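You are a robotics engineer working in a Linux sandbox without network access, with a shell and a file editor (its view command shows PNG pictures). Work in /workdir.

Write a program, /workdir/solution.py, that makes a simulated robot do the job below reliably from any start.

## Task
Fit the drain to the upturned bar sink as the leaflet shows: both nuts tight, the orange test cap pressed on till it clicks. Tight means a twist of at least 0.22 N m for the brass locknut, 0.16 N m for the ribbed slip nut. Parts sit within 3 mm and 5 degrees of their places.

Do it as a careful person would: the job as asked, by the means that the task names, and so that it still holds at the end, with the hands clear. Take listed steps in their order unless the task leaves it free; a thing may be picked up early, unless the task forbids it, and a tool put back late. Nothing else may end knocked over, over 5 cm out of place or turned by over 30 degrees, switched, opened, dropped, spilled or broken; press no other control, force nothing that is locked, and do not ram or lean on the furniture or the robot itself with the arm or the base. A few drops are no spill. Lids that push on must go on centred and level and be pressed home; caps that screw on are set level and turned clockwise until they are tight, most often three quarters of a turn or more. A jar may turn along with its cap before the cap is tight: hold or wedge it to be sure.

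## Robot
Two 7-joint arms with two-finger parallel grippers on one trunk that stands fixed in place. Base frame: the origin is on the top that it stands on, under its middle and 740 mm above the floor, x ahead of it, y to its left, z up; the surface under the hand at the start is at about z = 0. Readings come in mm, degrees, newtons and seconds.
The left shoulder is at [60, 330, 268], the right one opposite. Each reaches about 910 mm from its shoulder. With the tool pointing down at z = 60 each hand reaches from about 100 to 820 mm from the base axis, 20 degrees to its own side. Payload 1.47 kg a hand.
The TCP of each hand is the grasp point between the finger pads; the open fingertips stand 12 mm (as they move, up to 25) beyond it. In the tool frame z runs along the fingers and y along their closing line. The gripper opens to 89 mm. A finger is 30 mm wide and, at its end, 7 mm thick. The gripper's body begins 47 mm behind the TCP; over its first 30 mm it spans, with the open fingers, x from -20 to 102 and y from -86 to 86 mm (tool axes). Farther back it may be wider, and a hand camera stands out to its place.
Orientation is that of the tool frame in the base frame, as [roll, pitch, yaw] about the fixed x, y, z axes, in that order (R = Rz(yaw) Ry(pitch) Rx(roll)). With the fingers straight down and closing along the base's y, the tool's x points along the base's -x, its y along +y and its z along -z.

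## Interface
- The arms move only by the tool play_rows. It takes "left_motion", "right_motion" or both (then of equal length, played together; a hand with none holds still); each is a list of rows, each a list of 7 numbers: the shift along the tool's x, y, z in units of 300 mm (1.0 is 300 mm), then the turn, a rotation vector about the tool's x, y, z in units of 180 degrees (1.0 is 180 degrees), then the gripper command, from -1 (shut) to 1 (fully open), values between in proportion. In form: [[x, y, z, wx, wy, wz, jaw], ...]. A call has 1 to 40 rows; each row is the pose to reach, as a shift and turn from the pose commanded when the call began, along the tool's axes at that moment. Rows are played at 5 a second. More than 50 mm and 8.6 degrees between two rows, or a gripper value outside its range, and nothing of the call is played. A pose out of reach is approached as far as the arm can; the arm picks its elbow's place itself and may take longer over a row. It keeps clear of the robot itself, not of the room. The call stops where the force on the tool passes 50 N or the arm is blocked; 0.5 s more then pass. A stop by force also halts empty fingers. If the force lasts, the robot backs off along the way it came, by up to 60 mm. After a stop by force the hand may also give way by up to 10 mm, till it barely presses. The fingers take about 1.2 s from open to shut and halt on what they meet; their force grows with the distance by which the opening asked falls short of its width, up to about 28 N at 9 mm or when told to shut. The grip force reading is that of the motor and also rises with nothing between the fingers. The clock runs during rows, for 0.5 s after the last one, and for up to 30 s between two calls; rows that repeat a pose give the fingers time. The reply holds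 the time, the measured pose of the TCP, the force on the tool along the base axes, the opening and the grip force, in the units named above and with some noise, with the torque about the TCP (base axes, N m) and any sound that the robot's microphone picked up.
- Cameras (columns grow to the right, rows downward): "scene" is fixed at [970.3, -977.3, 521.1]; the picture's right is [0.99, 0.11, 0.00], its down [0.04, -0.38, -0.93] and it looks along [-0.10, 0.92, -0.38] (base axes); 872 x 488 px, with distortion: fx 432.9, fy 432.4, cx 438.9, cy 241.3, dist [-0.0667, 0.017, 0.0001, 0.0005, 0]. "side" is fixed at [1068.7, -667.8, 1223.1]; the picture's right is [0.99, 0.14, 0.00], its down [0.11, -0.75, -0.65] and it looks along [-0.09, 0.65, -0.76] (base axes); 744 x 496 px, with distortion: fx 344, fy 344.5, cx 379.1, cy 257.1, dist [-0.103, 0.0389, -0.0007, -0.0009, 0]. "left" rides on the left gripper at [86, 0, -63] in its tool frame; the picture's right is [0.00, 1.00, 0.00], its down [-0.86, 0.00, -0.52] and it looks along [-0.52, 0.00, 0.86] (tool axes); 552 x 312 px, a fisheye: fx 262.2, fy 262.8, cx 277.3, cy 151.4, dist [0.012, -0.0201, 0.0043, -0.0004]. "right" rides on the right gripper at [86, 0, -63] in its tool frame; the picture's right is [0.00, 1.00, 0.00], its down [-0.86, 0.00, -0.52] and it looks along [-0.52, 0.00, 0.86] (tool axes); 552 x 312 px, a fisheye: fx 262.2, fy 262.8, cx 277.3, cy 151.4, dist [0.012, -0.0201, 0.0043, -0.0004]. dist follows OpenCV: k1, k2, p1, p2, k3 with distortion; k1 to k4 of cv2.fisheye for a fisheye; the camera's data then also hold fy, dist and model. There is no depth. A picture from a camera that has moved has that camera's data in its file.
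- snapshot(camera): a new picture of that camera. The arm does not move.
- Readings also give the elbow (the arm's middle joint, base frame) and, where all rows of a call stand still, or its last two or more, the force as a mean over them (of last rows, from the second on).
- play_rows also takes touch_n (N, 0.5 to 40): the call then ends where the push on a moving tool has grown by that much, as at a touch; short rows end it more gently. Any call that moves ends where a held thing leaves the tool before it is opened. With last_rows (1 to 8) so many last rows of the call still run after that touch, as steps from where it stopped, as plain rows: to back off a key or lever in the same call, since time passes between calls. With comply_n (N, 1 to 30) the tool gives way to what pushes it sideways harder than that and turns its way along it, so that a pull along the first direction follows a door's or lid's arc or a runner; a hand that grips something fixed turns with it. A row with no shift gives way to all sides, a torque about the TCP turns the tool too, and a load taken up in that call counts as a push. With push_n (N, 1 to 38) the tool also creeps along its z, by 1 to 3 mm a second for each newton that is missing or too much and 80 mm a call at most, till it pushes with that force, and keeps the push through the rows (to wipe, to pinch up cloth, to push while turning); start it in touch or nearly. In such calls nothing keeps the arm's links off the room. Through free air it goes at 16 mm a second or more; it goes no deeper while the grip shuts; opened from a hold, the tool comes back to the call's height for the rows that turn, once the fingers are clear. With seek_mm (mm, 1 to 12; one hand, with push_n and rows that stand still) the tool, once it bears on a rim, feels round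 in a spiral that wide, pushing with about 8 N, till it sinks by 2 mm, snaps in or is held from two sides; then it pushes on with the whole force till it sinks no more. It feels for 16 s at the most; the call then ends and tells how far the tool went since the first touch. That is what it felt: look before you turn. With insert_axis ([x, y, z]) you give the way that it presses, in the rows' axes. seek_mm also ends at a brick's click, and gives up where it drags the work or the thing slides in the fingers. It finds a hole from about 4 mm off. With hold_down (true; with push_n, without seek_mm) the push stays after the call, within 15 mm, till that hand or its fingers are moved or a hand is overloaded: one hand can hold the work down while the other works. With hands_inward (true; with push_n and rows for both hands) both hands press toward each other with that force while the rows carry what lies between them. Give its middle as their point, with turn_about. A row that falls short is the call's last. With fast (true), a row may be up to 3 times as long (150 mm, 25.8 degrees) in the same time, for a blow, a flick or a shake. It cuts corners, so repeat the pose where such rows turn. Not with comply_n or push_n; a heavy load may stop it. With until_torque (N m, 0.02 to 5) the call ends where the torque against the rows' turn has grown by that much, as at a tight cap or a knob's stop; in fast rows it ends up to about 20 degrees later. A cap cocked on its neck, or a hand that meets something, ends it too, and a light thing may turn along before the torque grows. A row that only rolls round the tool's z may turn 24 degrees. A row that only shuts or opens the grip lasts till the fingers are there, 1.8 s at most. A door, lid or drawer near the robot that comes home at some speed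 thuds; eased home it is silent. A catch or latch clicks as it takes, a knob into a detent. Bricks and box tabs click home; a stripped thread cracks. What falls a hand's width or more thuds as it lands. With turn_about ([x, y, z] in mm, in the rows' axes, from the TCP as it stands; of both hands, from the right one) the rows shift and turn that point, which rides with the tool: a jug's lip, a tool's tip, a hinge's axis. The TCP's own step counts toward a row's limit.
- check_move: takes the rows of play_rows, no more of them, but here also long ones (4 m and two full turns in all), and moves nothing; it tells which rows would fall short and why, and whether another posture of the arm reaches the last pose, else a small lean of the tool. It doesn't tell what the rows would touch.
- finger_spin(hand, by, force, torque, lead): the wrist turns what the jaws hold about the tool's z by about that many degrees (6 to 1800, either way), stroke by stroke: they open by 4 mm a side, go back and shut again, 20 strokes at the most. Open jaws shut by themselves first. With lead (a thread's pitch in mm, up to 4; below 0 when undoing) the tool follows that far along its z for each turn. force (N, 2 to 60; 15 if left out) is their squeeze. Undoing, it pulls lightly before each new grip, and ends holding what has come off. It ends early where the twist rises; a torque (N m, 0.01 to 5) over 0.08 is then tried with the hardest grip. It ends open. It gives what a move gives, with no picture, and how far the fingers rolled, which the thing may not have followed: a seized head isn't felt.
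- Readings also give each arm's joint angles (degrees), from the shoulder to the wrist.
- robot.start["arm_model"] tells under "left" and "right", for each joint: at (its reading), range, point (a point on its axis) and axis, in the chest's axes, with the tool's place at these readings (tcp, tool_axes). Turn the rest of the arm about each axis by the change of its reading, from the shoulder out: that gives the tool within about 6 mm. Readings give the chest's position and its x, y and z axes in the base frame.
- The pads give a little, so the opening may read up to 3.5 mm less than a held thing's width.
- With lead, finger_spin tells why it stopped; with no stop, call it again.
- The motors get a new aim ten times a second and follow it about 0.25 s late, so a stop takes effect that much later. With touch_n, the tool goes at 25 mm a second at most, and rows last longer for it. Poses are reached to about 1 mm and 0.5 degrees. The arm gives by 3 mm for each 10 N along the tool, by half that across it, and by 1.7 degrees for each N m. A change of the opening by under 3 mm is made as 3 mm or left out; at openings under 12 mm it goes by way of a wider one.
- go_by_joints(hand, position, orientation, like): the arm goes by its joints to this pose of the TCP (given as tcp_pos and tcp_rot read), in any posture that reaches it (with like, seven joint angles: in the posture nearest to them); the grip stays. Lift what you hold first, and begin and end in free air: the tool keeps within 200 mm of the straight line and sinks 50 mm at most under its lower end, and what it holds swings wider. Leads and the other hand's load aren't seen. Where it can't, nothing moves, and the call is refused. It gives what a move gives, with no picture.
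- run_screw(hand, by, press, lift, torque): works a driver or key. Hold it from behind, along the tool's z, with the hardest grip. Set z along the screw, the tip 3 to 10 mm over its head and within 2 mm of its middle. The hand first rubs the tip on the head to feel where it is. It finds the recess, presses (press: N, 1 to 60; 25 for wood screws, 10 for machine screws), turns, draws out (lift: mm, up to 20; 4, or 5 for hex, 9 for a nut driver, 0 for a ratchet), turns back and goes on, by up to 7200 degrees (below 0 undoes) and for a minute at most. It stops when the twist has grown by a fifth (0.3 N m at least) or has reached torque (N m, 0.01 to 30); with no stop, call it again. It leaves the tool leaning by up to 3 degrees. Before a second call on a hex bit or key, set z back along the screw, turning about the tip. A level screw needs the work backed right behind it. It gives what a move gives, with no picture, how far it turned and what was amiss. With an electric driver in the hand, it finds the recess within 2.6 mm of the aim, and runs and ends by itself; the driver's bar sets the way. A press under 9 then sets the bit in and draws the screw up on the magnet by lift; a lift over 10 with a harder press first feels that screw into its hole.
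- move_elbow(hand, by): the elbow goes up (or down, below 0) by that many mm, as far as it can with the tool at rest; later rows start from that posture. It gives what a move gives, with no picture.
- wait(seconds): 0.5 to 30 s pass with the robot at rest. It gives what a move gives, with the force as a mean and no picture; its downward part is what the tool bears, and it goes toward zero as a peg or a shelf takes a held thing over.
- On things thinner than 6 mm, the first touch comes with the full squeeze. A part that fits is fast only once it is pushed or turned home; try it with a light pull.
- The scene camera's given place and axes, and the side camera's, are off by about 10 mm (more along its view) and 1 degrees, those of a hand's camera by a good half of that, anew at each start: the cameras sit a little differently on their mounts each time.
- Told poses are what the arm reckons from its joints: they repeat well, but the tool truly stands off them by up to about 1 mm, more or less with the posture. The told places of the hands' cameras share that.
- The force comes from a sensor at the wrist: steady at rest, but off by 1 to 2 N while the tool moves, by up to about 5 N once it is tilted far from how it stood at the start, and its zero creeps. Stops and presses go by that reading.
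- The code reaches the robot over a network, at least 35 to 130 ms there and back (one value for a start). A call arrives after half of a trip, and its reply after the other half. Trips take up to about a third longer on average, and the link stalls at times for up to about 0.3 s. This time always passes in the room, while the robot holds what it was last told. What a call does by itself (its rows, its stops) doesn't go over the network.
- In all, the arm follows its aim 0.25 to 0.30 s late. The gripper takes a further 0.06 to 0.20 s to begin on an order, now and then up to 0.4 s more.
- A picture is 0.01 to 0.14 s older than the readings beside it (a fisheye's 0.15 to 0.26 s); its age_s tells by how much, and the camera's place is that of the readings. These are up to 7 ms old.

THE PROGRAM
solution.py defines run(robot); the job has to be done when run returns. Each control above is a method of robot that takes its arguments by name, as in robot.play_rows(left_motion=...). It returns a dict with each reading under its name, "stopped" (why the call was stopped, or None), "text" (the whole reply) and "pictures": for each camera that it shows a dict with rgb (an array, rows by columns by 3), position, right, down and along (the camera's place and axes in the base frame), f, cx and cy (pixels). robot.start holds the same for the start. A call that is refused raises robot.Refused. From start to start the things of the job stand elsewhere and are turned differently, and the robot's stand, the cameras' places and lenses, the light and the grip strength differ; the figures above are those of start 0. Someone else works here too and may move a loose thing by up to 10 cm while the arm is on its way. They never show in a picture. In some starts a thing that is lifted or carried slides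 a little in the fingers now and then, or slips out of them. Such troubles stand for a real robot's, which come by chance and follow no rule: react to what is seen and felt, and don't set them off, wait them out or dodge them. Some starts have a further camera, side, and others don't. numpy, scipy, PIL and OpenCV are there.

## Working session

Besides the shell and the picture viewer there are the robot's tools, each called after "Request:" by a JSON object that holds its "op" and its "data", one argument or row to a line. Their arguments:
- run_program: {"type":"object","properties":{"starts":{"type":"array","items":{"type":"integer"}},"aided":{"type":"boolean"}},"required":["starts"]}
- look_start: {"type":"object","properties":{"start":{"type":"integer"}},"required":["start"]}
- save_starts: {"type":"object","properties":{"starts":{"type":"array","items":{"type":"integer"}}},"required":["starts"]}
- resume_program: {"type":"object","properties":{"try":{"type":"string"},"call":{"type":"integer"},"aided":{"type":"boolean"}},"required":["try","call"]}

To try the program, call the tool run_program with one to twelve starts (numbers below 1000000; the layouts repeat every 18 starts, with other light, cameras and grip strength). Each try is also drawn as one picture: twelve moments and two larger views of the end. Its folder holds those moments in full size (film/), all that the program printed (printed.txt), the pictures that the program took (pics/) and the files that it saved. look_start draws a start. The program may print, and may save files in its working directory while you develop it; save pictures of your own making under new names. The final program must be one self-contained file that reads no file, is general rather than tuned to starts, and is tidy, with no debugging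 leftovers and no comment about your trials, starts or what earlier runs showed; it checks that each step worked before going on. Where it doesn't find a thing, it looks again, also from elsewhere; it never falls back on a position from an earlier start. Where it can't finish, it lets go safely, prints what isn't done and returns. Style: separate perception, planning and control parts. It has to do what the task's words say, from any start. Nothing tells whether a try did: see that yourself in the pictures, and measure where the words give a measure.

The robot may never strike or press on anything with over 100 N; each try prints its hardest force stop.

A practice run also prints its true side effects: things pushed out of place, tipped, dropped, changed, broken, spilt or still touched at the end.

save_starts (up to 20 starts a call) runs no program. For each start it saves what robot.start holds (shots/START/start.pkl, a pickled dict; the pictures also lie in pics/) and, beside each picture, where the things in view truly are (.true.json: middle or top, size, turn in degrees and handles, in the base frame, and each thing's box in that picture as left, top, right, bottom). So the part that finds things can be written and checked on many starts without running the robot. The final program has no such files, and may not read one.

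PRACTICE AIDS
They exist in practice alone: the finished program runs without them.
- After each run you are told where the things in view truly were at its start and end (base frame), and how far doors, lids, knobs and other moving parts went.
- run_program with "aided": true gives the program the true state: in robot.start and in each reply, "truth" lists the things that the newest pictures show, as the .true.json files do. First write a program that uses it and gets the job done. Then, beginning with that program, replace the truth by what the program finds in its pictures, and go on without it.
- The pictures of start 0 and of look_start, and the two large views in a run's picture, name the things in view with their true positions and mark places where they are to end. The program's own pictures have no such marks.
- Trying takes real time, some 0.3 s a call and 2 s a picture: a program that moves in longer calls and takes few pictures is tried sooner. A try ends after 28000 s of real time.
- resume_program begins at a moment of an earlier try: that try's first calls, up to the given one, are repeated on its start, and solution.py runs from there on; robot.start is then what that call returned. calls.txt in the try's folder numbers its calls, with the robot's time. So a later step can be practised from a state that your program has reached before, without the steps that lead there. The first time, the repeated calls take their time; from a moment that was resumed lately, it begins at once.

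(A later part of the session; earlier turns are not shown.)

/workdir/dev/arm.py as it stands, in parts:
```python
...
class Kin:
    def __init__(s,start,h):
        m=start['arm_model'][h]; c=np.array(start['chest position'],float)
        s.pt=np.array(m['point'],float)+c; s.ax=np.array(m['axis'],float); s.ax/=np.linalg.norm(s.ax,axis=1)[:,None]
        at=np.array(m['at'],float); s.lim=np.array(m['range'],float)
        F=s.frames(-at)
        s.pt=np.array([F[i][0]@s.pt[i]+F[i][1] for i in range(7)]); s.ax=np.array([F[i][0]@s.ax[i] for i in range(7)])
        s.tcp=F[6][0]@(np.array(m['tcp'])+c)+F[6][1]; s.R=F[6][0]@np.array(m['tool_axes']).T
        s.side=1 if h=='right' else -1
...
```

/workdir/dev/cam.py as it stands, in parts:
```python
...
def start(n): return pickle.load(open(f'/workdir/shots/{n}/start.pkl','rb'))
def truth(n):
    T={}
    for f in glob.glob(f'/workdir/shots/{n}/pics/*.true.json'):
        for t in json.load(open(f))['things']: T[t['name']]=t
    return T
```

```bash
mkdir -p /workdir/src; cd /workdir; cat > src/a_geom.py <<'EOF'
import itertools
from dataclasses import dataclass, field

import cv2
import numpy as np
from scipy import ndimage
from scipy.optimize import least_squares
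from scipy.spatial.transform import Rotation

UP = np.array([0.0, 0.0, 1.0])


def vec(*values):
    return np.array(values, float)


def unit(v):
    return v / np.maximum(np.linalg.norm(v, axis=-1, keepdims=True), 1e-12)


def turn(axis, degrees=1.0):
    """Rotation about `axis` by its length times `degrees`."""
    return Rotation.from_rotvec(np.asarray(axis, float) * degrees, degrees=True).as_matrix()


def turn_between(start, end):
    """Rotation vector in degrees, in the base frame, from one orientation to another."""
    return Rotation.from_matrix(end @ np.swapaxes(start, -1, -2)).as_rotvec(degrees=True)


def heading(degrees):
    return vec(np.cos(np.radians(degrees)), np.sin(np.radians(degrees)), 0.0)


def bearing(v):
    return float(np.degrees(np.arctan2(v[1], v[0])))


def wrap(degrees, period=360.0):
    return (degrees + period / 2) % period - period / 2


def pointing_down(yaw):
    """Tool orientation with the fingers straight down and the camera on the side `yaw`."""
    return np.column_stack([heading(yaw), heading(yaw - 90.0), -UP])


def at_height(point, z):
    return vec(point[0], point[1], z)


def gap_xy(a, b):
    return float(np.hypot(a[0] - b[0], a[1] - b[1]))
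EOF
cat > src/d_kin.py <<'EOF'
# Capsules round the right arm's links at zero joint angles: link, two ends (from the shoulder), radius.
LINK_CAPSULES = [
    (0, (0, 30, 0), (0, 85, 0), 48), (1, (0, 85, 0), (0, 85, 85), 47), (1, (0, 85, 85), (0, 0, 110), 48),
    (1, (0, 0, 110), (0, 0, 200), 46), (2, (0, 0, 200), (52, 0, 293), 46), (2, (52, 0, 293), (52, -75, 293), 45),
    (3, (52, -75, 293), (-15, -75, 360), 43), (3, (-15, -75, 360), (-25, 0, 385), 43),
    (3, (-25, 0, 385), (-25, 0, 476), 42), (4, (-25, 0, 476), (-25, -55, 570), 41),
    (4, (-25, -55, 570), (-25, -55, 635), 41), (5, (-25, 0, 635), (-101, 0, 635), 41),
    (5, (-101, 0, 635), (-101, 0, 732), 41)]
# Capsules round the hand in the tool frame: body, knuckles, camera, its bracket, the box opposite, fingers.
HAND_CAPSULES = [
    ((0, 0, -150), (0, 0, -88), 42), ((0, -68, -62), (0, 68, -62), 19), ((88, -12, -66), (88, 12, -66), 20),
    ((40, 0, -100), (85, 0, -75), 15), ((-45, 0, -105), (-45, 0, -85), 22),
    ((0, -55, -45), (0, -50, -5), 16), ((0, 55, -45), (0, 50, -5), 16)]
JOINT_MARGIN = 9.0


@dataclass
class Block:
    """An obstacle: a box whose faces are pushed out by `radius`."""
    centre: np.ndarray
    half: np.ndarray
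    axes: np.ndarray = field(default_factory=lambda: np.eye(3))
    radius: float = 0.0

    @staticmethod
    def capsule(a, b, radius):
        a, b = np.asarray(a, float), np.asarray(b, float)
        return Block((a + b) / 2, vec(0, 0, np.linalg.norm(b - a) / 2), frame_on(unit(b - a)), radius)

    def distance(self, points):
        d = np.abs((points - self.centre) @ self.axes) - self.half
        return np.linalg.norm(np.maximum(d, 0.0), axis=-1) + np.minimum(d.max(axis=-1), 0.0) - self.radius


def frame_on(axis):
    """Orthonormal frame whose third column is `axis`."""
    side = unit(np.cross(vec(0, 1, 0) if abs(axis[1]) < 0.9 else vec(1, 0, 0), axis))
    return np.column_stack([side, np.cross(axis, side), axis])


class Kinematics:
    """One arm's chain of joints and the spheres that enclose it; postures are rows of seven angles."""

    def __init__(self, start, hand):
        model = start["arm_model"][hand]
        origin, chest = np.array(start["chest position"], float), np.array(start["chest axes"], float).T
        self.points = np.array(model["point"], float) @ chest.T + origin
        self.axes = unit(np.array(model["axis"], float)) @ chest.T
        self.limits = np.array(model["range"], float) + vec(JOINT_MARGIN, -JOINT_MARGIN)
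        rot, shift = (a[0] for a in self.frames(-np.array([model["at"]], float)))
        self.points = np.einsum("jab,jb->ja", rot, self.points) + shift
        self.axes = np.einsum("jab,jb->ja", rot, self.axes)
        self.tcp = rot[6] @ (chest @ model["tcp"] + origin) + shift[6]
        self.tool = Rotation.from_matrix(rot[6] @ chest @ np.array(model["tool_axes"], float).T).as_matrix()
        self.shoulder = self.points[0]
        mirror = vec(1, 1 if hand == "right" else -1, 1)
        self.capsules = [(link, self.shoulder + mirror * a, self.shoulder + mirror * b, r) for link, a, b, r in LINK_CAPSULES]
        self.capsules += [(6, self.tcp + self.tool @ a, self.tcp + self.tool @ b, r) for a, b, r in HAND_CAPSULES]
        balls = [(link, a + (b - a) * t, r) for link, a, b, r in self.capsules
                 for t in np.linspace(0, 1, int(np.linalg.norm(b - a) / (0.7 * r)) + 2)]
        self.ball_link, self.ball_centre, self.ball_radius = (np.array(column) for column in zip(*balls))
        self.column = Block.capsule(at_height(self.shoulder, 0), self.shoulder, 55)

    def frames(self, postures):
        count = len(postures)
        rot, shift = np.empty((count, 7, 3, 3)), np.empty((count, 7, 3))
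        r, s = np.tile(np.eye(3), (count, 1, 1)), np.zeros((count, 3))
        for j in range(7):
            k = np.cross(np.eye(3), self.axes[j])
            angle = np.radians(postures[:, j])[:, None, None]
            step = np.eye(3) + np.sin(angle) * k + (1 - np.cos(angle)) * (k @ k)
            s = s + np.einsum("nab,nb->na", r, self.points[j] - step @ self.points[j])
            r = r @ step
            rot[:, j], shift[:, j] = r, s
        return rot, shift

    def pose(self, posture):
        rot, shift = self.frames(np.atleast_2d(posture))
        return rot[0, 6] @ self.tcp + shift[0, 6], rot[0, 6] @ self.tool

    def step_to(self, postures, position, orientation):
        """One least-motion step of each posture towards a tool pose, and the error (mm) before it."""
        rot, shift = self.frames(postures)
        tcp = rot[:, 6] @ self.tcp + shift[:, 6]
        error = np.hstack([(position - tcp) / 1000, np.radians(turn_between(rot[:, 6] @ self.tool, orientation))])
        axes = np.einsum("njab,jb->nja", rot, self.axes)
        levers = (tcp[:, None] - np.einsum("njab,jb->nja", rot, self.points) - shift) / 1000
        jacobian = np.concatenate([np.cross(axes, levers), axes], axis=2)
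        gram = np.swapaxes(jacobian, 1, 2) @ jacobian + 1e-5 * np.eye(6)
        step = np.degrees((jacobian @ np.linalg.solve(gram, error[..., None]))[..., 0])
        step /= np.maximum(np.abs(step).max(axis=1, keepdims=True) / 25.0, 1.0)
        return postures + step, np.linalg.norm(error * vec(1000, 1000, 1000, 200, 200, 200), axis=1)

    def in_range(self, postures):
        return np.all((postures > self.limits[:, 0]) & (postures < self.limits[:, 1]), axis=-1)

    def postures_for(self, position, orientation):
        """A spread of elbow-up postures that all put the tool at this pose."""
        sign = self.axes[0, 2]
        aim = bearing(position - self.shoulder)
        wrist = sign * (aim - bearing(orientation[:, 0]))
        seeds = np.array([(first, lean, sign * aim - first, 110, 0, 70, wrist)
                          for first in range(-165, 166, 10) for lean in (-55, -30, -10, 10, 30, 55)], float)
        for _ in range(16):
            seeds, error = self.step_to(seeds, position, orientation)
        seeds = wrap(seeds)
        return seeds[(error < 0.5) & self.in_range(seeds) & (seeds[:, 3] > 30) & (np.abs(seeds[:, 4]) < 110)]

    def follow(self, postures, position, orientation):
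        """The postures (steps by starts by joints) that rows towards a pose lead through, and which arrive."""
        p0, r0 = self.pose(postures[0])
        spin = turn_between(r0, orientation)
        count = int(max(np.linalg.norm(position - p0) / 20, np.linalg.norm(spin) / 8)) + 2
        trail, good = [], np.ones(len(postures), bool)
        for t in np.linspace(0, 1, count)[1:]:
            for _ in range(3):
                postures, error = self.step_to(postures, p0 + (position - p0) * t, turn(spin, t) @ r0)
            good &= (error < 1.0) & self.in_range(postures)
            trail.append(postures)
        return np.array(trail), good

    def balls(self, postures):
        rot, shift = self.frames(postures)
        return np.einsum("nsab,sb->nsa", rot[:, self.ball_link], self.ball_centre) + shift[:, self.ball_link]

    def blocks(self, posture):
        """This arm as obstacles for the other one."""
        rot, shift = (a[0] for a in self.frames(np.array([posture], float)))
        return [self.column] + [Block.capsule(rot[j] @ a + shift[j], rot[j] @ b + shift[j], r + 15)
                                for j, a, b, r in self.capsules]

    def clearance(self, postures, blocks):
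        """Smallest gap of each posture to the blocks and between the hand and the arm's own base."""
        balls = self.balls(postures)
        low, high = balls.min(axis=(0, 1)), balls.max(axis=(0, 1))
        gaps = np.full(balls.shape[:2], 100.0)
        for block in blocks:
            extent = np.abs(block.axes) @ block.half + block.radius + 100.0
            if np.all(block.centre + extent > low) and np.all(block.centre - extent < high):
                gaps = np.minimum(gaps, block.distance(balls) - self.ball_radius)
        far, near = self.ball_link >= 4, self.ball_link <= 1
        own = np.linalg.norm(balls[:, far, None] - balls[:, None, near], axis=-1) - self.ball_radius[near]
        own = np.minimum(own.min(axis=2), self.column.distance(balls[:, far])) - self.ball_radius[far] - 10.0
        return np.minimum(gaps.min(axis=1), own.min(axis=1))


def joint_line(a, b):
    return a + (b - a) * np.linspace(0, 1, int(np.abs(b - a).max() / 2.5) + 2)[:, None]


def find_route(kin, start, goal, blocks, margin, tries=1500):
    """Postures from start to goal whose joint-space segments keep the margin, or None (RRT-connect)."""
    ends = np.array([start, goal])
    allowance = np.minimum(kin.clearance(ends, blocks) - 1.0, margin)

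    def clear_count(line):
        away = np.abs(line[:, None] - ends).max(axis=2)
        need = np.minimum((allowance + 0.6 * np.maximum(away - 3.0, 0.0)).min(axis=1), margin)
        bad = np.flatnonzero(kin.clearance(line, blocks) < need)
        return bad[0] if len(bad) else len(line)

    def is_clear(a, b):
        line = joint_line(a, b)
        return clear_count(line) == len(line)

    def grow(tree, target):
        nodes = np.array([node for node, _ in tree])
        parent = int(np.argmin(((nodes - target) ** 2) @ vec(4, 4, 2, 2, 0.5, 0.5, 0.1)))
        line = joint_line(nodes[parent], target)
        count = clear_count(line)
        if count < len(line) and count < 4:
            return None
        tree.append((line[-1] if count == len(line) else line[count - 2], parent))
        return count == len(line)

    def trace(tree):
        index, nodes = len(tree) - 1, []
        while index is not None:
            node, index = tree[index]
            nodes.append(node)
        return nodes

    if is_clear(start, goal):
        return [goal]
    random = np.random.default_rng(1)
    trees = [(start, None)], [(goal, None)]
    for attempt in range(tries):
        first, second = trees[attempt % 2], trees[1 - attempt % 2]
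        seed = first[random.integers(len(first))][0] if random.random() < 0.6 else start + (goal - start) * random.random()
        target = np.clip(seed + random.normal(size=7) * vec(30, 18, 35, 20, 20, 20, 20), *kin.limits.T)
        if grow(first, target) is not None and grow(second, first[-1][0]):
            route = trace(trees[0])[::-1] + trace(trees[1])[1:]
            break
    else:
        return None
    for _ in range(120):
        if len(route) < 3:
            break
        i, j = np.sort(random.choice(len(route) - 1, 2, replace=False))
        a, b = (route[k] + (route[k + 1] - route[k]) * random.random() for k in (i, j))
        if is_clear(a, b):
            route = route[:i + 1] + [a, b] + route[j + 1:]
    short, i = [], 0
    while i < len(route) - 1:
        i = next(j for j in range(len(route) - 1, i, -1) if j == i + 1 or is_clear(route[i], route[j]))
        short.append(route[i])
    return short
EOF
cat > dev/t2.py <<'EOF'
import sys,time; sys.path.insert(0,'dev')
from cam import start,truth
exec(open('src/a_geom.py').read()); exec(open('src/d_kin.py').read())
np.set_printoptions(precision=0,suppress=True,linewidth=200)
DY={0:0,1:-8,2:52,3:0,4:0,5:-18,6:-8,7:22,8:-10,9:22,10:12,11:-18,12:72,13:42,14:52,15:-18,16:47}
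def world(s,shift=0):
    T=truth(s); L=T['leaflet']; c=vec(*L['centre']); u=heading(L['yaw']); f=heading(L['yaw']-90); c=c-u*shift
    top=at_height(c-f*83,265); bot=at_height(c+f*96,0); n=unit(top-bot)
    B=[Block((top+bot)/2,vec(210,np.linalg.norm(top-bot)/2,3),np.column_stack([u,n,np.cross(u,n)])),Block(at_height(c-f*35,50),vec(210,60,50),np.column_stack([u,f,UP]))]
    S=T['upturned bar sink']; B+=[Block(at_height(S['centre'],50),vec(115,115,50),turn(UP,S['yaw'])),Block.capsule(at_height(S['centre'],100),at_height(S['centre'],215),25)]
    B+=[Block(vec(300,0,-50),vec(2000,2000,50)),Block.capsule((-30,0,80),(-175,0,700),32)]
    if s in (4,17): o,a=(vec(572,732,0),-42) if s==4 else (vec(588,712,0),-47)
    else: o,a=vec(68,668+DY[s],0),0
    R=turn(UP,a); P=lambda x,y,z:o+R@vec(x-68,y-668,z)
    B+=[Block.capsule(P(0,140,458),P(0,510,458),10),Block(P(10,1000,500),vec(50,490,1000),R),Block(P(-385,330,400),vec(90,120,400),R)]
    return B
if __name__=='__main__':
  for s in range(18):
    d=start(s); K={h:Kinematics(d,h) for h in ('left','right')}; q={h:vec(*d[h+'_joint angles']) for h in K}
    B=world(s)
    print(s,'start clearance',[[int(K[h].clearance(q[h][None],[b])[0]) for b in (B[0],B[5],B[6],B[7])] for h in K])
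    T=truth(s)
    for n,t in T.items():
        if n in('leaflet','pipe board','ring board'): continue
        out=[]
        for h in K:
            best=(-99,None)
            for yaw in (0,90,-90,180):
                p=at_height(t['centre'],170 if 'sink' in n else max(25,t['foot_top_z'][1]))
                Q=K[h].postures_for(p,pointing_down(yaw))
                if len(Q):
                    c=K[h].clearance(Q,B[:2]+B[5:]); i=np.argmax(np.minimum(c,40)-0.1*np.abs(Q[:,4]))
                    if c[i]>best[0]: best=(int(c[i]),Q[i][:5])
            out.append(f'{h} {best[0]:3d} {str(best[1]):30s}')
        print('    ',n.ljust(18),*out)
EOF
time python3 dev/t2.py
```

```text
0 start clearance [[63, 100, 34, 29], [45, 100, 100, 100]]
     upturned bar sink  left  42 [ 26.  13.   9. 110.  -2.]     right  49 [44. 21. -5. 99.  2.]         
     rubber gasket      left -99 None                           right  80 [ 166.  -37. -152.  106.  -24.]
     friction ring      left -99 None                           right  81 [ 160.  -24. -158.  125.  -16.]
     tailpiece washer   left  48 [ 145.  -17. -166.  135.   -8.] right -99 None                          
     flanged tailpiece  left  16 [ 111.  -10. -109.  139.  -15.] right -99 None                          
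     brass locknut      left  44 [-131.  -64. -165.   52.  -14.] right  80 [ 166.  -10. -156.  144.   -9.]
     ribbed slip nut    left  40 [  7.  39. -21. 100.  19.]     right -99 None                          
     test cap           left  -6 [ 102.   15. -106.  163.   36.] right -99 None                          
1 start clearance [[24, 100, 31, 20], [98, 100, 100, 100]]
     upturned bar sink  left  48 [-157.  -15. -164.  108.   -5.] right  85 [ 35.  16.   3. 107.  -1.]    
     rubber gasket      left -99 None                           right  51 [  5.  28.   1. 116.  -0.]    
     friction ring      left -99 None                           right  76 [ 29.  19. -30. 135.  19.]    
     tailpiece washer   left  52 [-153.  -31.  164.  113.   13.] right -99 None                          
     flanged tailpiece  left -40 [ 124.   28. -120.  168.   45.] right -99 None                          
     brass locknut      left   5 [61. 62. -4. 53.  4.]          right 100 [ 157.   -5. -149.  150.   -7.]
     ribbed slip nut    left  44 [-164.  -38.  149.  105.   27.] right -99 None                          
     test cap           left  50 [-147.  -25.  148.  125.   23.] right -99 None                          
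2 start clearance [[33, 100, 10, 100], [76, 100, 100, 100]]
     upturned bar sink  left  40 [ 140.  -15. -111.  120.  -16.] right  74 [45. 34.  1. 80. -1.]         
     rubber gasket      left -99 None                           right  41 [ 15.  34.   1. 105.  -1.]    
     friction ring      left -99 None                           right 100 [ 166.  -23. -157.  126.  -17.]
     tailpiece washer   left  -2 [  5.  -2.  -7. 161.  -1.]     right -99 None                          
     flanged tailpiece  left -11 [-79. -28.  64. 158.  39.]     right -99 None                          
     brass locknut      left  37 [-156.  -58. -135.   78.  -43.] right  64 [ 25.  11.  -5. 142.   2.]    
     ribbed slip nut    left  66 [ 141.  -31. -164.  112.  -13.] right -99 None                          
     test cap           left  85 [ 157.  -38. -164.  101.  -15.] right -99 None                          
3 start clearance [[31, 100, 11, 25], [57, 100, 100, 100]]
     upturned bar sink  left  47 [ 35.  16.   1. 106.  -0.]     right  48 [ 35.  19.   3. 102.  -1.]    
     rubber gasket      left -99 None                           right  86 [ 164.  -26. -154.  123.  -20.]
     friction ring      left -99 None                           right  86 [ 164.  -15. -165.  138.   -8.]
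     tailpiece washer   left  12 [-67.   6.  68. 155. -14.]     right -15 [63. 74. -2. 33.  2.]         
     flanged tailpiece  left  51 [-156.  -16.  166.  132.    7.] right -99 None                          
     brass locknut      left  44 [-126.  -64. -164.   52.  -16.] right  76 [-154.    1.  161.  157.   -1.]
     ribbed slip nut    left   8 [-97. -10.  87. 159.  25.]     right -99 None                          
     test cap           left  54 [-163.  -34.  159.  107.   18.] right -99 None                          
4 start clearance [[43, 100, 94, 100], [100, 100, 100, 100]]
     upturned bar sink  left  40 [-156.   -3. -164.  124.   -1.] right 100 [ 45.  12.   0. 113.  -0.]    
     rubber gasket      left  40 [73. 40. -5. 95.  4.]          right  56 [ 69. -23. -59. 172. -46.]    
     friction ring      left  48 [ 83.  34.  -5. 106.   4.]     right -99 None                          
     tailpiece washer   left   9 [-148.  -55.  165.   69.   15.] right -99 None                          
     flanged tailpiece  left  36 [ 63.  18. -56. 139.  27.]     right -99 None                          
     brass locknut      left  49 [ 84.  18.  -7. 131.   4.]     right  56 [108. -27. -59. 172. -48.]    
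     ribbed slip nut    left  24 [ 166.  -55. -150.   73.  -29.] right -99 None                          
     test cap           left  37 [-151.  -32.  166.  109.   12.] right -99 None                          
5 start clearance [[8, 100, 19, 44], [79, 100, 100, 100]]
     upturned bar sink  left  46 [ 35.  17.  -1. 105.   0.]     right  66 [36. 23.  3. 96. -2.]         
     rubber gasket      left -99 None                           right 100 [ 164.  -27. -155.  120.  -19.]
     friction ring      left -99 None                           right 100 [ 148.  -15. -148.  141.  -17.]
     tailpiece washer   left   1 [ 83.  -8. -85. 158. -19.]     right -99 None                          
     flanged tailpiece  left  46 [-153.  -23.  165.  121.   10.] right -99 None                          
     brass locknut      left  26 [57. 51.  3. 74. -3.]          right  44 [ 15.   2.   0. 153.  -0.]    
     ribbed slip nut    left  40 [-159.  -47.  138.   96.   39.] right -99 None                          
     test cap           left  37 [-156.  -11.  166.  141.    6.] right  37 [-137.  -77. -136.   35.  -44.]
6 start clearance [[40, 100, 39, 21], [41, 100, 100, 100]]
     upturned bar sink  left  39 [-165.  -11. -159.  114.   -5.] right  56 [ 45.  20.  -3. 101.   1.]    
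     rubber gasket      left -99 None                           right  93 [ 166.  -35. -151.  110.  -25.]
     friction ring      left -99 None                           right  93 [ 166.  -20. -161.  130.  -12.]
     tailpiece washer   left  46 [ 65.  29. -51. 130.  39.]     right  14 [-144.  -74. -137.   43.  -43.]
     flanged tailpiece  left  44 [-165.  -24.  148.  117.   18.] right -99 None                          
     brass locknut      left  52 [-133.  -54. -165.   71.  -15.] right  78 [ 165.   -8. -151.  147.   -9.]
     ribbed slip nut    left   1 [  93.   14. -101.  162.   35.] right -99 None                          
     test cap           left  44 [-166.  -22.  158.  128.   15.] right -99 None                          
7 start clearance [[81, 100, 7, 64], [31, 100, 100, 100]]
     upturned bar sink  left  54 [ 35.  20.   0. 101.  -0.]     right  57 [-156.  -22. -165.   98.   -7.]
     rubber gasket      left -99 None                           right  66 [ 166.  -30. -154.  117.  -21.]
     friction ring      left -99 None                           right  67 [ 151.  -19. -151.  134.  -19.]
     tailpiece washer   left   5 [-89.  12. 101. 161. -30.]     right  37 [ 88.  51. -35.  85.  33.]    
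     flanged tailpiece  left  40 [ 36.  14. -56. 143.  23.]     right -99 None                          
     brass locknut      left  55 [58. 59.  3. 59. -3.]          right  61 [ 153.   -4. -143.  152.   -6.]
     ribbed slip nut    left  72 [  5.  31.   1. 110.  -1.]     right -99 None                          
     test cap           left  73 [ 16.  37. -21. 103.  19.]     right -99 None                          
8 start clearance [[58, 100, 11, 13], [75, 100, 100, 100]]
     upturned bar sink  left  39 [  5.  11.  26. 114.  -6.]     right  75 [45. 28. -2. 89.  1.]         
     rubber gasket      left  34 [-149.  -76. -137.   39.  -43.] right  40 [ 16.  29.   1. 114.  -1.]    
     friction ring      left  25 [-143.  -73. -137.   44.  -43.] right 100 [ 166.  -17. -155.  136.  -15.]
     tailpiece washer   left  41 [  5.  17. -13. 135.   8.]     right -99 None                          
     flanged tailpiece  left -12 [ 104.   20. -110.  162.   38.] right -99 None                          
     brass locknut      left  68 [55. 40. -0. 94.  0.]          right  62 [ 25.   7.   0. 146.  -0.]    
     ribbed slip nut    left -14 [ 43.  -8. -40. 165. -13.]     right  32 [ 87.  68. -44.  58.  44.]    
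     test cap           left  47 [-159.  -38.  155.  103.   22.] right -99 None                          
9 start clearance [[38, 100, 11, 100], [38, 100, 100, 100]]
     upturned bar sink  left  42 [ 35.  15.  -1. 108.   0.]     right  40 [47. 21. -9. 99.  4.]         
     rubber gasket      left -99 None                           right  73 [ 166.  -31. -155.  115.  -20.]
     friction ring      left -99 None                           right  68 [-166.  -20.  165.  130.   10.]
     tailpiece washer   left  40 [ -8.  37.  -6. 101.   6.]     right -99 None                          
     flanged tailpiece  left  41 [ 40.  15. -68. 145.  27.]     right -99 None                          
     brass locknut      left -99 None                           right  73 [ 136.   -7. -133.  150.  -12.]
     ribbed slip nut    left  41 [ -8.  24. -10. 123.   7.]     right -99 None                          
     test cap           left  53 [  5.  16.   3. 135.  -2.]     right -99 None                          
10 start clearance [[44, 100, 11, 39], [39, 100, 100, 100]]
     upturned bar sink  left  41 [-163.  -12. -160.  113.   -5.] right  64 [-127.  -19.  166.  103.    5.]
     rubber gasket      left -99 None                           right  77 [ 165.  -33. -153.  111.  -23.]
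     friction ring      left -99 None                           right  77 [ 166.  -21. -165.  129.  -10.]
     tailpiece washer   left   5 [ 92.  -9. -87. 159. -22.]     right  34 [-141.  -65. -137.   63.  -43.]
     flanged tailpiece  left  40 [-151.  -13.  127.  143.   20.] right -99 None                          
     brass locknut      left  40 [-132.  -66. -159.   50.  -21.] right  77 [ 164.   -7. -155.  148.   -7.]
     ribbed slip nut    left  70 [-157.  -36.  165.  104.   13.] right -99 None                          
     test cap           left  64 [-165.  -33.  145.  116.   29.] right -99 None                          
11 start clearance [[56, 100, 11, -6], [69, 100, 100, 100]]
     upturned bar sink  left  43 [ 35.  15.   1. 108.  -0.]     right  45 [ 35.  19.   4. 102.  -1.]    
     rubber gasket      left -99 None                           right 100 [ 166.  -39. -155.  102.  -22.]
     friction ring      left -99 None                           right 100 [ 165.  -24. -165.  124.  -11.]
     tailpiece washer   left  55 [-146.  -26.  148.  125.   24.] right -99 None                          
     flanged tailpiece  left  -2 [ 101.   11. -101.  146.   17.] right -99 None                          
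     brass locknut      left  10 [-131.  -68. -164.   44.  -15.] right 100 [-154.  -12.  166.  140.    6.]
     ribbed slip nut    left  40 [ 13.  22. -19. 127.  13.]     right -99 None                          
     test cap           left -13 [ 45.  -8. -43. 162. -13.]     right  26 [-135.  -70. -136.   51.  -43.]
12 start clearance [[3, 100, 10, 100], [82, 100, 100, 100]]
     upturned bar sink  left  45 [-164.  -14. -166.  110.   -4.] right  78 [44. 29. -3. 87.  2.]         
     rubber gasket      left -99 None                           right  43 [ 15.  37.   0. 100.  -0.]    
     friction ring      left -99 None                           right  48 [ 14.  23.  -3. 125.   2.]    
     tailpiece washer   left  28 [-122.  -13.  112.  152.   28.] right -99 None                          
     flanged tailpiece  left  67 [ 163.  -30. -163.  104.  -12.] right -99 None                          
     brass locknut      left  40 [-151.  -51. -149.   81.  -29.] right  64 [ 25.  14.  -3. 136.   1.]    
     ribbed slip nut    left  53 [ 138.  -21. -166.  127.   -9.] right -99 None                          
     test cap           left  21 [ 113.  -13. -109.  153.  -29.] right  40 [62. 61. -3. 56.  3.]         
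13 start clearance [[17, 100, 9, 100], [100, 100, 100, 100]]
     upturned bar sink  left  41 [-156.  -17. -166.  105.   -5.] right  98 [ 35.  19.   3. 102.  -1.]    
     rubber gasket      left -99 None                           right  65 [  5.  34.   1. 106.  -1.]    
     friction ring      left -99 None                           right 100 [ 155.  -22. -154.  129.  -18.]
     tailpiece washer   left  53 [ 165.  -35. -160.  106.  -17.] right -99 None                          
     flanged tailpiece  left -10 [-100.   25.  112.  156.  -37.] right  86 [63. 44. -3. 79.  2.]         
     brass locknut      left  11 [55. 58. -0. 61.  0.]          right  77 [ 15.  11.  -1. 141.   0.]    
     ribbed slip nut    left  20 [ 63.  10. -75. 155.  24.]     right -99 None                          
     test cap           left  54 [ 160.  -37. -165.  101.  -13.] right -99 None                          
14 start clearance [[26, 100, 25, 44], [78, 100, 100, 100]]
     upturned bar sink  left  40 [ 140.  -15. -109.  121.  -17.] right  65 [45. 29.  1. 87. -1.]         
     rubber gasket      left -99 None                           right 100 [ 166.  -36. -152.  108.  -24.]
     friction ring      left -99 None                           right 100 [ 161.  -21. -157.  130.  -16.]
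     tailpiece washer   left  14 [ 72.   9. -93. 159.  24.]     right -99 None                          
     flanged tailpiece  left   2 [-88. -14.  83. 145.  23.]     right -99 None                          
     brass locknut      left  29 [-152.  -62. -135.   70.  -44.] right  49 [ 25.  10.  -8. 143.   3.]    
     ribbed slip nut    left  74 [ 154.  -38. -164.  100.  -14.] right -99 None                          
     test cap           left  53 [ 138.  -20. -163.  129.  -11.] right -99 None                          
15 start clearance [[29, 100, 33, 7], [17, 100, 100, 100]]
     upturned bar sink  left  42 [-157.  -13. -165.  111.   -4.] right  57 [ 35.  16.   5. 107.  -2.]    
     rubber gasket      left -99 None                           right  97 [ 166.  -35. -153.  109.  -23.]
     friction ring      left -99 None                           right  97 [ 157.  -22. -156.  129.  -17.]
     tailpiece washer   left  40 [-158.  -39.  151.  104.   26.] right -99 None                          
     flanged tailpiece  left  40 [-159.  -43.  134.   96.   36.] right -99 None                          
     brass locknut      left  52 [-131.  -60. -166.   60.  -14.] right  79 [ 165.   -9. -154.  146.   -9.]
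     ribbed slip nut    left  43 [-48.  21.  27. 130. -18.]     right -99 None                          
     test cap           left   2 [-86. -11.  80. 159.  26.]     right -99 None                          
16 start clearance [[54, 100, 10, 19], [78, 100, 100, 100]]
     upturned bar sink  left  41 [ 160.  -13. -128.  117.  -12.] right  76 [45. 28. -1. 89.  0.]         
     rubber gasket      left -99 None                           right  46 [ 22.  36.  -8. 103.   7.]    
     friction ring      left -99 None                           right 100 [ 166.  -24. -157.  125.  -16.]
     tailpiece washer   left  61 [ 140.  -27. -165.  119.  -12.] right -99 None                          
     flanged tailpiece  left  50 [ 158.  -16. -152.  127.  -12.] right -99 None                          
     brass locknut      left  41 [54. 49. -2. 78.  2.]          right  53 [ 15.  12.   4. 139.  -2.]    
     ribbed slip nut    left  98 [-166.  -46.  142.   95.   35.] right -99 None                          
     test cap           left  -3 [-117.    5.  120.  161.  -13.] right  29 [ 81.  67. -36.  54.  36.]    
17 start clearance [[54, 100, 91, 100], [100, 100, 100, 100]]
     upturned bar sink  left  49 [ 45.   6.  -7. 120.   1.]     right 100 [ 45.  14.  -1. 110.   0.]    
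     rubber gasket      left  34 [70. 47. -7. 83.  7.]          right  72 [ 15.  -7.   2. 167.   1.]    
     friction ring      left  55 [ 74.  35.  -2. 104.   1.]     right -99 None                          
     tailpiece washer   left  33 [-166.  -47.  151.   88.   27.] right -99 None                          
     flanged tailpiece  left  19 [-151.  -54.  165.   64.   14.] right -99 None                          
     brass locknut      left  60 [ 65.  21.   2. 127.  -1.]     right  75 [ 45.  -8.   4. 166.   2.]    
     ribbed slip nut    left  44 [-147.  -34.  164.  108.   14.] right 100 [43. 70. -2. 41.  2.]         
     test cap           left  34 [ 149.  -59. -137.   75.  -41.] right -99 None                          
real	0m31.933s
user	0m30.939s
sys	0m0.978s
```

```bash
cd /workdir; cat > dev/aid.py <<'EOF'
import pickle
np.set_printoptions(precision=1,suppress=True,linewidth=200)
def aided_world(T,dy=0,skip_leaflet=False):
    L=T['leaflet']; c=vec(*L['centre']); u=heading(L['yaw']); f=heading(L['yaw']-90)
    top=at_height(c-f*83,265); bot=at_height(c+f*96,0); n=unit(top-bot)
    B=[Block((top+bot)/2,vec(210,np.linalg.norm(top-bot)/2,3),np.column_stack([u,n,np.cross(u,n)])),Block(at_height(c-f*35,50),vec(210,60,50),np.column_stack([u,f,UP]))]
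    if skip_leaflet: B=[]
    S=T['upturned bar sink']; B+=[Block(at_height(S['centre'],50),vec(115,115,50),turn(UP,S['yaw'])),Block.capsule(at_height(S['centre'],100),at_height(S['centre'],215),25)]
    B+=[Block(vec(300,0,-50),vec(2000,2000,140)),Block.capsule((-30,0,80),(-175,0,700),32)]
    o,a=vec(68,668+dy,0),0
    R=turn(UP,a); P=lambda x,y,z:o+R@vec(x-68,y-668,z)
    B+=[Block.capsule(P(0,130,458),P(0,510,458),10),Block(P(10,1000,500),vec(50,490,1000),R),Block(P(-385,330,400),vec(90,120,400),R)]
    return B
def rpy(r): return Rotation.from_euler('xyz', r, degrees=True).as_matrix()
def to_rpy(R): return Rotation.from_matrix(R).as_euler('xyz', degrees=True)
class Bot:
    def __init__(s, robot):
        s.r=robot; s.last=robot.start; s.jaw={h:1. if s.last[h+'_width']>85 else -1. for h in ('left','right')}; s.n=0
        s.K={h:Kinematics(robot.start if 'arm_model' in robot.start else ARM,h) for h in ('left','right')}
        s.T={t['name']:t for t in robot.start.get('truth',[])}
    def q(s,h): return np.array(s.last[h+'_joint angles'],float)
    def pose(s,h): return np.array(s.last[h+'_tcp_pos'],float), rpy(s.last[h+'_tcp_rot'])
    def call(s,name,**k):
        s.last=r=getattr(s.r,name)(**k)
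        if r['stopped']: print('   stopped:',r['stopped'])
        extra=[l for l in r['text'].split('\n') if not l.startswith(('left_','right_','chest','time')) and 'joints allow' not in l]
        if extra: print('   text:',extra)
        return r
    def state(s,h,tag=''):
        r=s.last; print(tag,r['time'],r[h+'_tcp_pos'],r[h+'_tcp_rot'],'F',r[h+'_ft_force'],'T',r[h+'_wrist_torque'],'w',r[h+'_width'],r[h+'_finger_force'])
    def move(s,h,p=None,R=None,jaw=None,step=40,ang=8,hold=0,**k):
        p0,R0=s.pose(h)
        p=p0 if p is None else np.array(p,float); R=R0 if R is None else R
        if jaw is not None: s.jaw[h]=jaw
        d=R0.T@(p-p0); w=Rotation.from_matrix(R0.T@R).as_rotvec(degrees=True)
        n=max(1,int(np.ceil(max(np.linalg.norm(d)/step,np.linalg.norm(w)/ang))))
        rows=[list(d*(i+1)/n/300)+list(w*(i+1)/n/180)+[s.jaw[h]] for i in range(n)]
        rows+= [rows[-1]]*hold
        return s.call('play_rows',**{h+'_motion':[[float(x) for x in q] for q in rows]},**k)
    def grip(s,h,w):
        s.jaw[h]=float(np.clip(w/44.4-1,-1,1)); return s.call('play_rows',**{h+'_motion':[[0,0,0,0,0,0,s.jaw[h]]]})
    def snap(s,cam,name=None):
        r=s.r.snapshot(camera=cam); pic=r['pictures'][cam]
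        s.n+=1; name=name or f'{s.n:03d}_{cam}'
        pickle.dump({'pic':pic,'read':{k:v for k,v in {**s.last,**r}.items() if k!='pictures'}},open(f'p_{name}.pkl','wb'))
        s.T.update({t['name']:t for t in r.get('truth',[])})
        return pic
    def goq(s,h,q):
        p,R=s.K[h].pose(q)
        r=s.call('go_by_joints',hand=h,position=p.tolist(),orientation=to_rpy(R).tolist(),like=q.tolist())
        print('  goq',q,'err',s.q(h)-q,r['time'])
    def travel(s,h,p,R,B,then=()):
        k=s.K[h]; o='left' if h=='right' else 'right'; B=B+s.K[o].blocks(s.q(o)); Q=k.postures_for(np.array(p,float),R)
        c=k.clearance(Q,B); E=Q; B2=[b for b in B if b.half[0]<1000 and abs(b.centre[2]-157.5)>1 and b.centre[2]!=50]
        for pp,RR in then:
            tr,good=k.follow(E,np.array(pp,float),RR); E=tr[-1]
            c=np.where(good,np.minimum(c,k.clearance(tr.reshape(-1,7),B2).reshape(len(tr),-1).min(axis=0)),-99)
        score=np.minimum(c,30)*5-np.abs(Q-s.q(h))[:,:6].max(axis=1)*0.3-np.abs(Q[:,4])*.3
        for i in np.argsort(-score)[:4]:
            for m in (25,15,8):
                route=find_route(k,s.q(h),Q[i],B,m,600)
                if route: break
            if route: break
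        print('travel',h,p,'clear',c[i],'margin',m,len(route))
        for w in route:
            a=s.q(h); n=int(np.abs(w-a)[:6].max()/45)+1
            for t in range(1,n+1): s.goq(h,a+(w-a)*t/n)
EOF
cat > dev/x1.py <<'EOF'
def run(robot):
    b=Bot(robot); T=b.T; B=aided_world(T)
    b.travel('right',[450,-250,300],pointing_down(90),B)
    b.travel('left',[520,380,280],pointing_down(0),B)
    b.snap('left'); b.snap('scene')
    for n in ('tailpiece washer','ribbed slip nut','flanged tailpiece'):
        p=T[n]['centre']; z=45 if 'flanged' not in n else 115
        b.travel('left',[p[0],p[1],200],pointing_down(0),B,[([p[0],p[1],z],pointing_down(0)),([p[0],p[1],z],pointing_down(90))])
        for yaw in (0,90):
            r=b.move('left',[p[0],p[1],z],pointing_down(yaw)); b.snap('left')
        print(b.q('left'))
        R=pointing_down(90)@turn((0,-25,0))
        r=b.move('left',np.array([p[0],p[1],z])+pointing_down(90)@[0,0,0],R); b.snap('left')
        print(b.q('left'))
        b.move('left',[p[0],p[1],200],pointing_down(0))
EOF
cat > dev/mk.sh <<'EOF'
#!/bin/bash
cat src/a_geom.py src/d_kin.py dev/aid.py "$@" > solution.py
EOF
chmod +x dev/mk.sh; dev/mk.sh dev/x1.py
```

```text
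(no output)
```

Request:
{"op": "run_program", "data": {
  "starts": [0],
  "aided": true
}}

```text
start 0: the program ran to its end; ended at 80 s after 37 calls; force stops 0; side effects: pressed on rag rail with the arm or base; picture: runs/006_start0/film.png
truly, at the start (base frame, mm): upturned bar sink middle [492.0, 37.0, 70.0], turned -74.0 degrees; rubber gasket middle [609.0, -223.0, 23.0], turned 101.0 degrees; friction ring middle [544.0, -308.0, 22.0], turned 101.0 degrees; tailpiece washer middle [474.0, 485.0, 6.0], turned 35.0 degrees; flanged tailpiece middle [472.0, 310.0, 47.0], turned 163.0 degrees; brass locknut middle [452.0, -255.0, 27.0], turned 101.0 degrees; ribbed slip nut middle [633.0, 443.0, 9.0], turned -54.0 degrees; test cap middle [346.0, 393.0, 10.0], turned -162.0 degrees; leaflet middle [199.0, -36.0, 133.0], turned 90.0 degrees; pipe board middle [490.0, 360.0, 15.0], turned 90.0 degrees; ring board middle [537.0, -273.0, 11.0], turned 101.0 degrees
truly, at the end (base frame, mm): upturned bar sink middle [492.0, 37.0, 70.0], turned -74.0 degrees; rubber gasket middle [609.0, -223.0, 23.0], turned 101.0 degrees; friction ring middle [544.0, -308.0, 22.0], turned 101.0 degrees; tailpiece washer middle [474.0, 485.0, 6.0], turned 35.0 degrees; flanged tailpiece middle [472.0, 310.0, 47.0], turned 163.0 degrees; brass locknut middle [452.0, -255.0, 27.0], turned 101.0 degrees; ribbed slip nut middle [633.0, 443.0, 9.0], turned -54.0 degrees; test cap middle [346.0, 393.0, 10.0], turned -162.0 degrees; pipe board middle [490.0, 360.0, 15.0], turned 90.0 degrees; ring board middle [537.0, -273.0, 11.0], turned 101.0 degrees; leaflet middle [199.0, -36.0, 133.0], turned 90.0 degrees
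s so far: 1']
[-166.5  -52.1  133.6   87.    59.9   77.9   39.4]
   text: ['hardest press of base, trunk or arm so far: 43 N', 'stops so far: 1']
travel left [472.0, 310.0, 200] clear -16.33060865907509 margin 25 3
   text: ['hardest press of base, trunk or arm so far: 43 N', 'stops so far: 1']
  goq [-129.9   -8.9  119.5  107.3    6.    65.9   -5.7] err [ 5.6 -1.7 -6.5 -0.1  2.3  0.2 -1.5] 61.1
   stopped: stopped (left hand): the arm was blocked; the commanded pose is now the measured one
   text: ['the left upper arm leant on something, up to 74 N', 'hardest press of base, trunk or arm so far: 74 N', 'stops so far: 2', 'stopped (left hand): the arm was blocked; the commanded pose is now the measured one']
  goq [-108.8   15.4  111.3  124.5  -15.3   61.6   16.8] err [ -4.9 -15.8  -2.9  -8.7  14.7   1.7 -13.5] 63.5
   stopped: stopped (left hand): the arm was blocked (upper arm on something outside); the commanded pose is now the measured one
   text: ['the left upper arm leant on something, up to 93 N', 'hardest press of base, trunk or arm so far: 93 N', 'stops so far: 3', 'stopped (left hand): the arm was blocked (upper arm on something outside); the commanded pose is now the measured one']
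  goq [-107.8   17.4  111.8  125.7  -17.5   61.8   18.3] err [ -1.4 -19.8  -7.2  -8.7  18.9   0.4 -15.8] 67.6
   stopped: stopped (left hand): the arm was blocked; the commanded pose is now the measured one
   text: ['the left upper arm leant on something, up to 43 N', 'hardest press of base, trunk or arm so far: 93 N', 'stops so far: 4', 'stopped (left hand): the arm was blocked; the commanded pose is now the measured one']
  goq [-104.8   24.7  113.5  130.4  -25.6   62.5   23.3] err [ -0.7 -27.4 -11.2 -11.1  28.   -0.7 -21.7] 69.6
   text: ['hardest press of base, trunk or arm so far: 93 N', 'stops so far: 4']
   text: ['hardest press of base, trunk or arm so far: 93 N', 'stops so far: 4']
[-105.4    3.3  108.2  138.5   -4.7   42.5   96.7]
   text: ['hardest press of base, trunk or arm so far: 93 N', 'stops so far: 4']
[-116.4   -9.4  106.9  134.4   42.1   56.3   51.8]
   stopped: stopped in row 8 (left hand): the arm was blocked (upper arm on something outside); the commanded pose is now the measured one
   text: ['the left upper arm leant on something, up to 51 N', 'hardest press of base, trunk or arm so far: 93 N', 'stops so far: 5', 'stopped in row 8 (left hand): the arm was blocked (upper arm on something outside); the commanded pose is now the measured one']
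```

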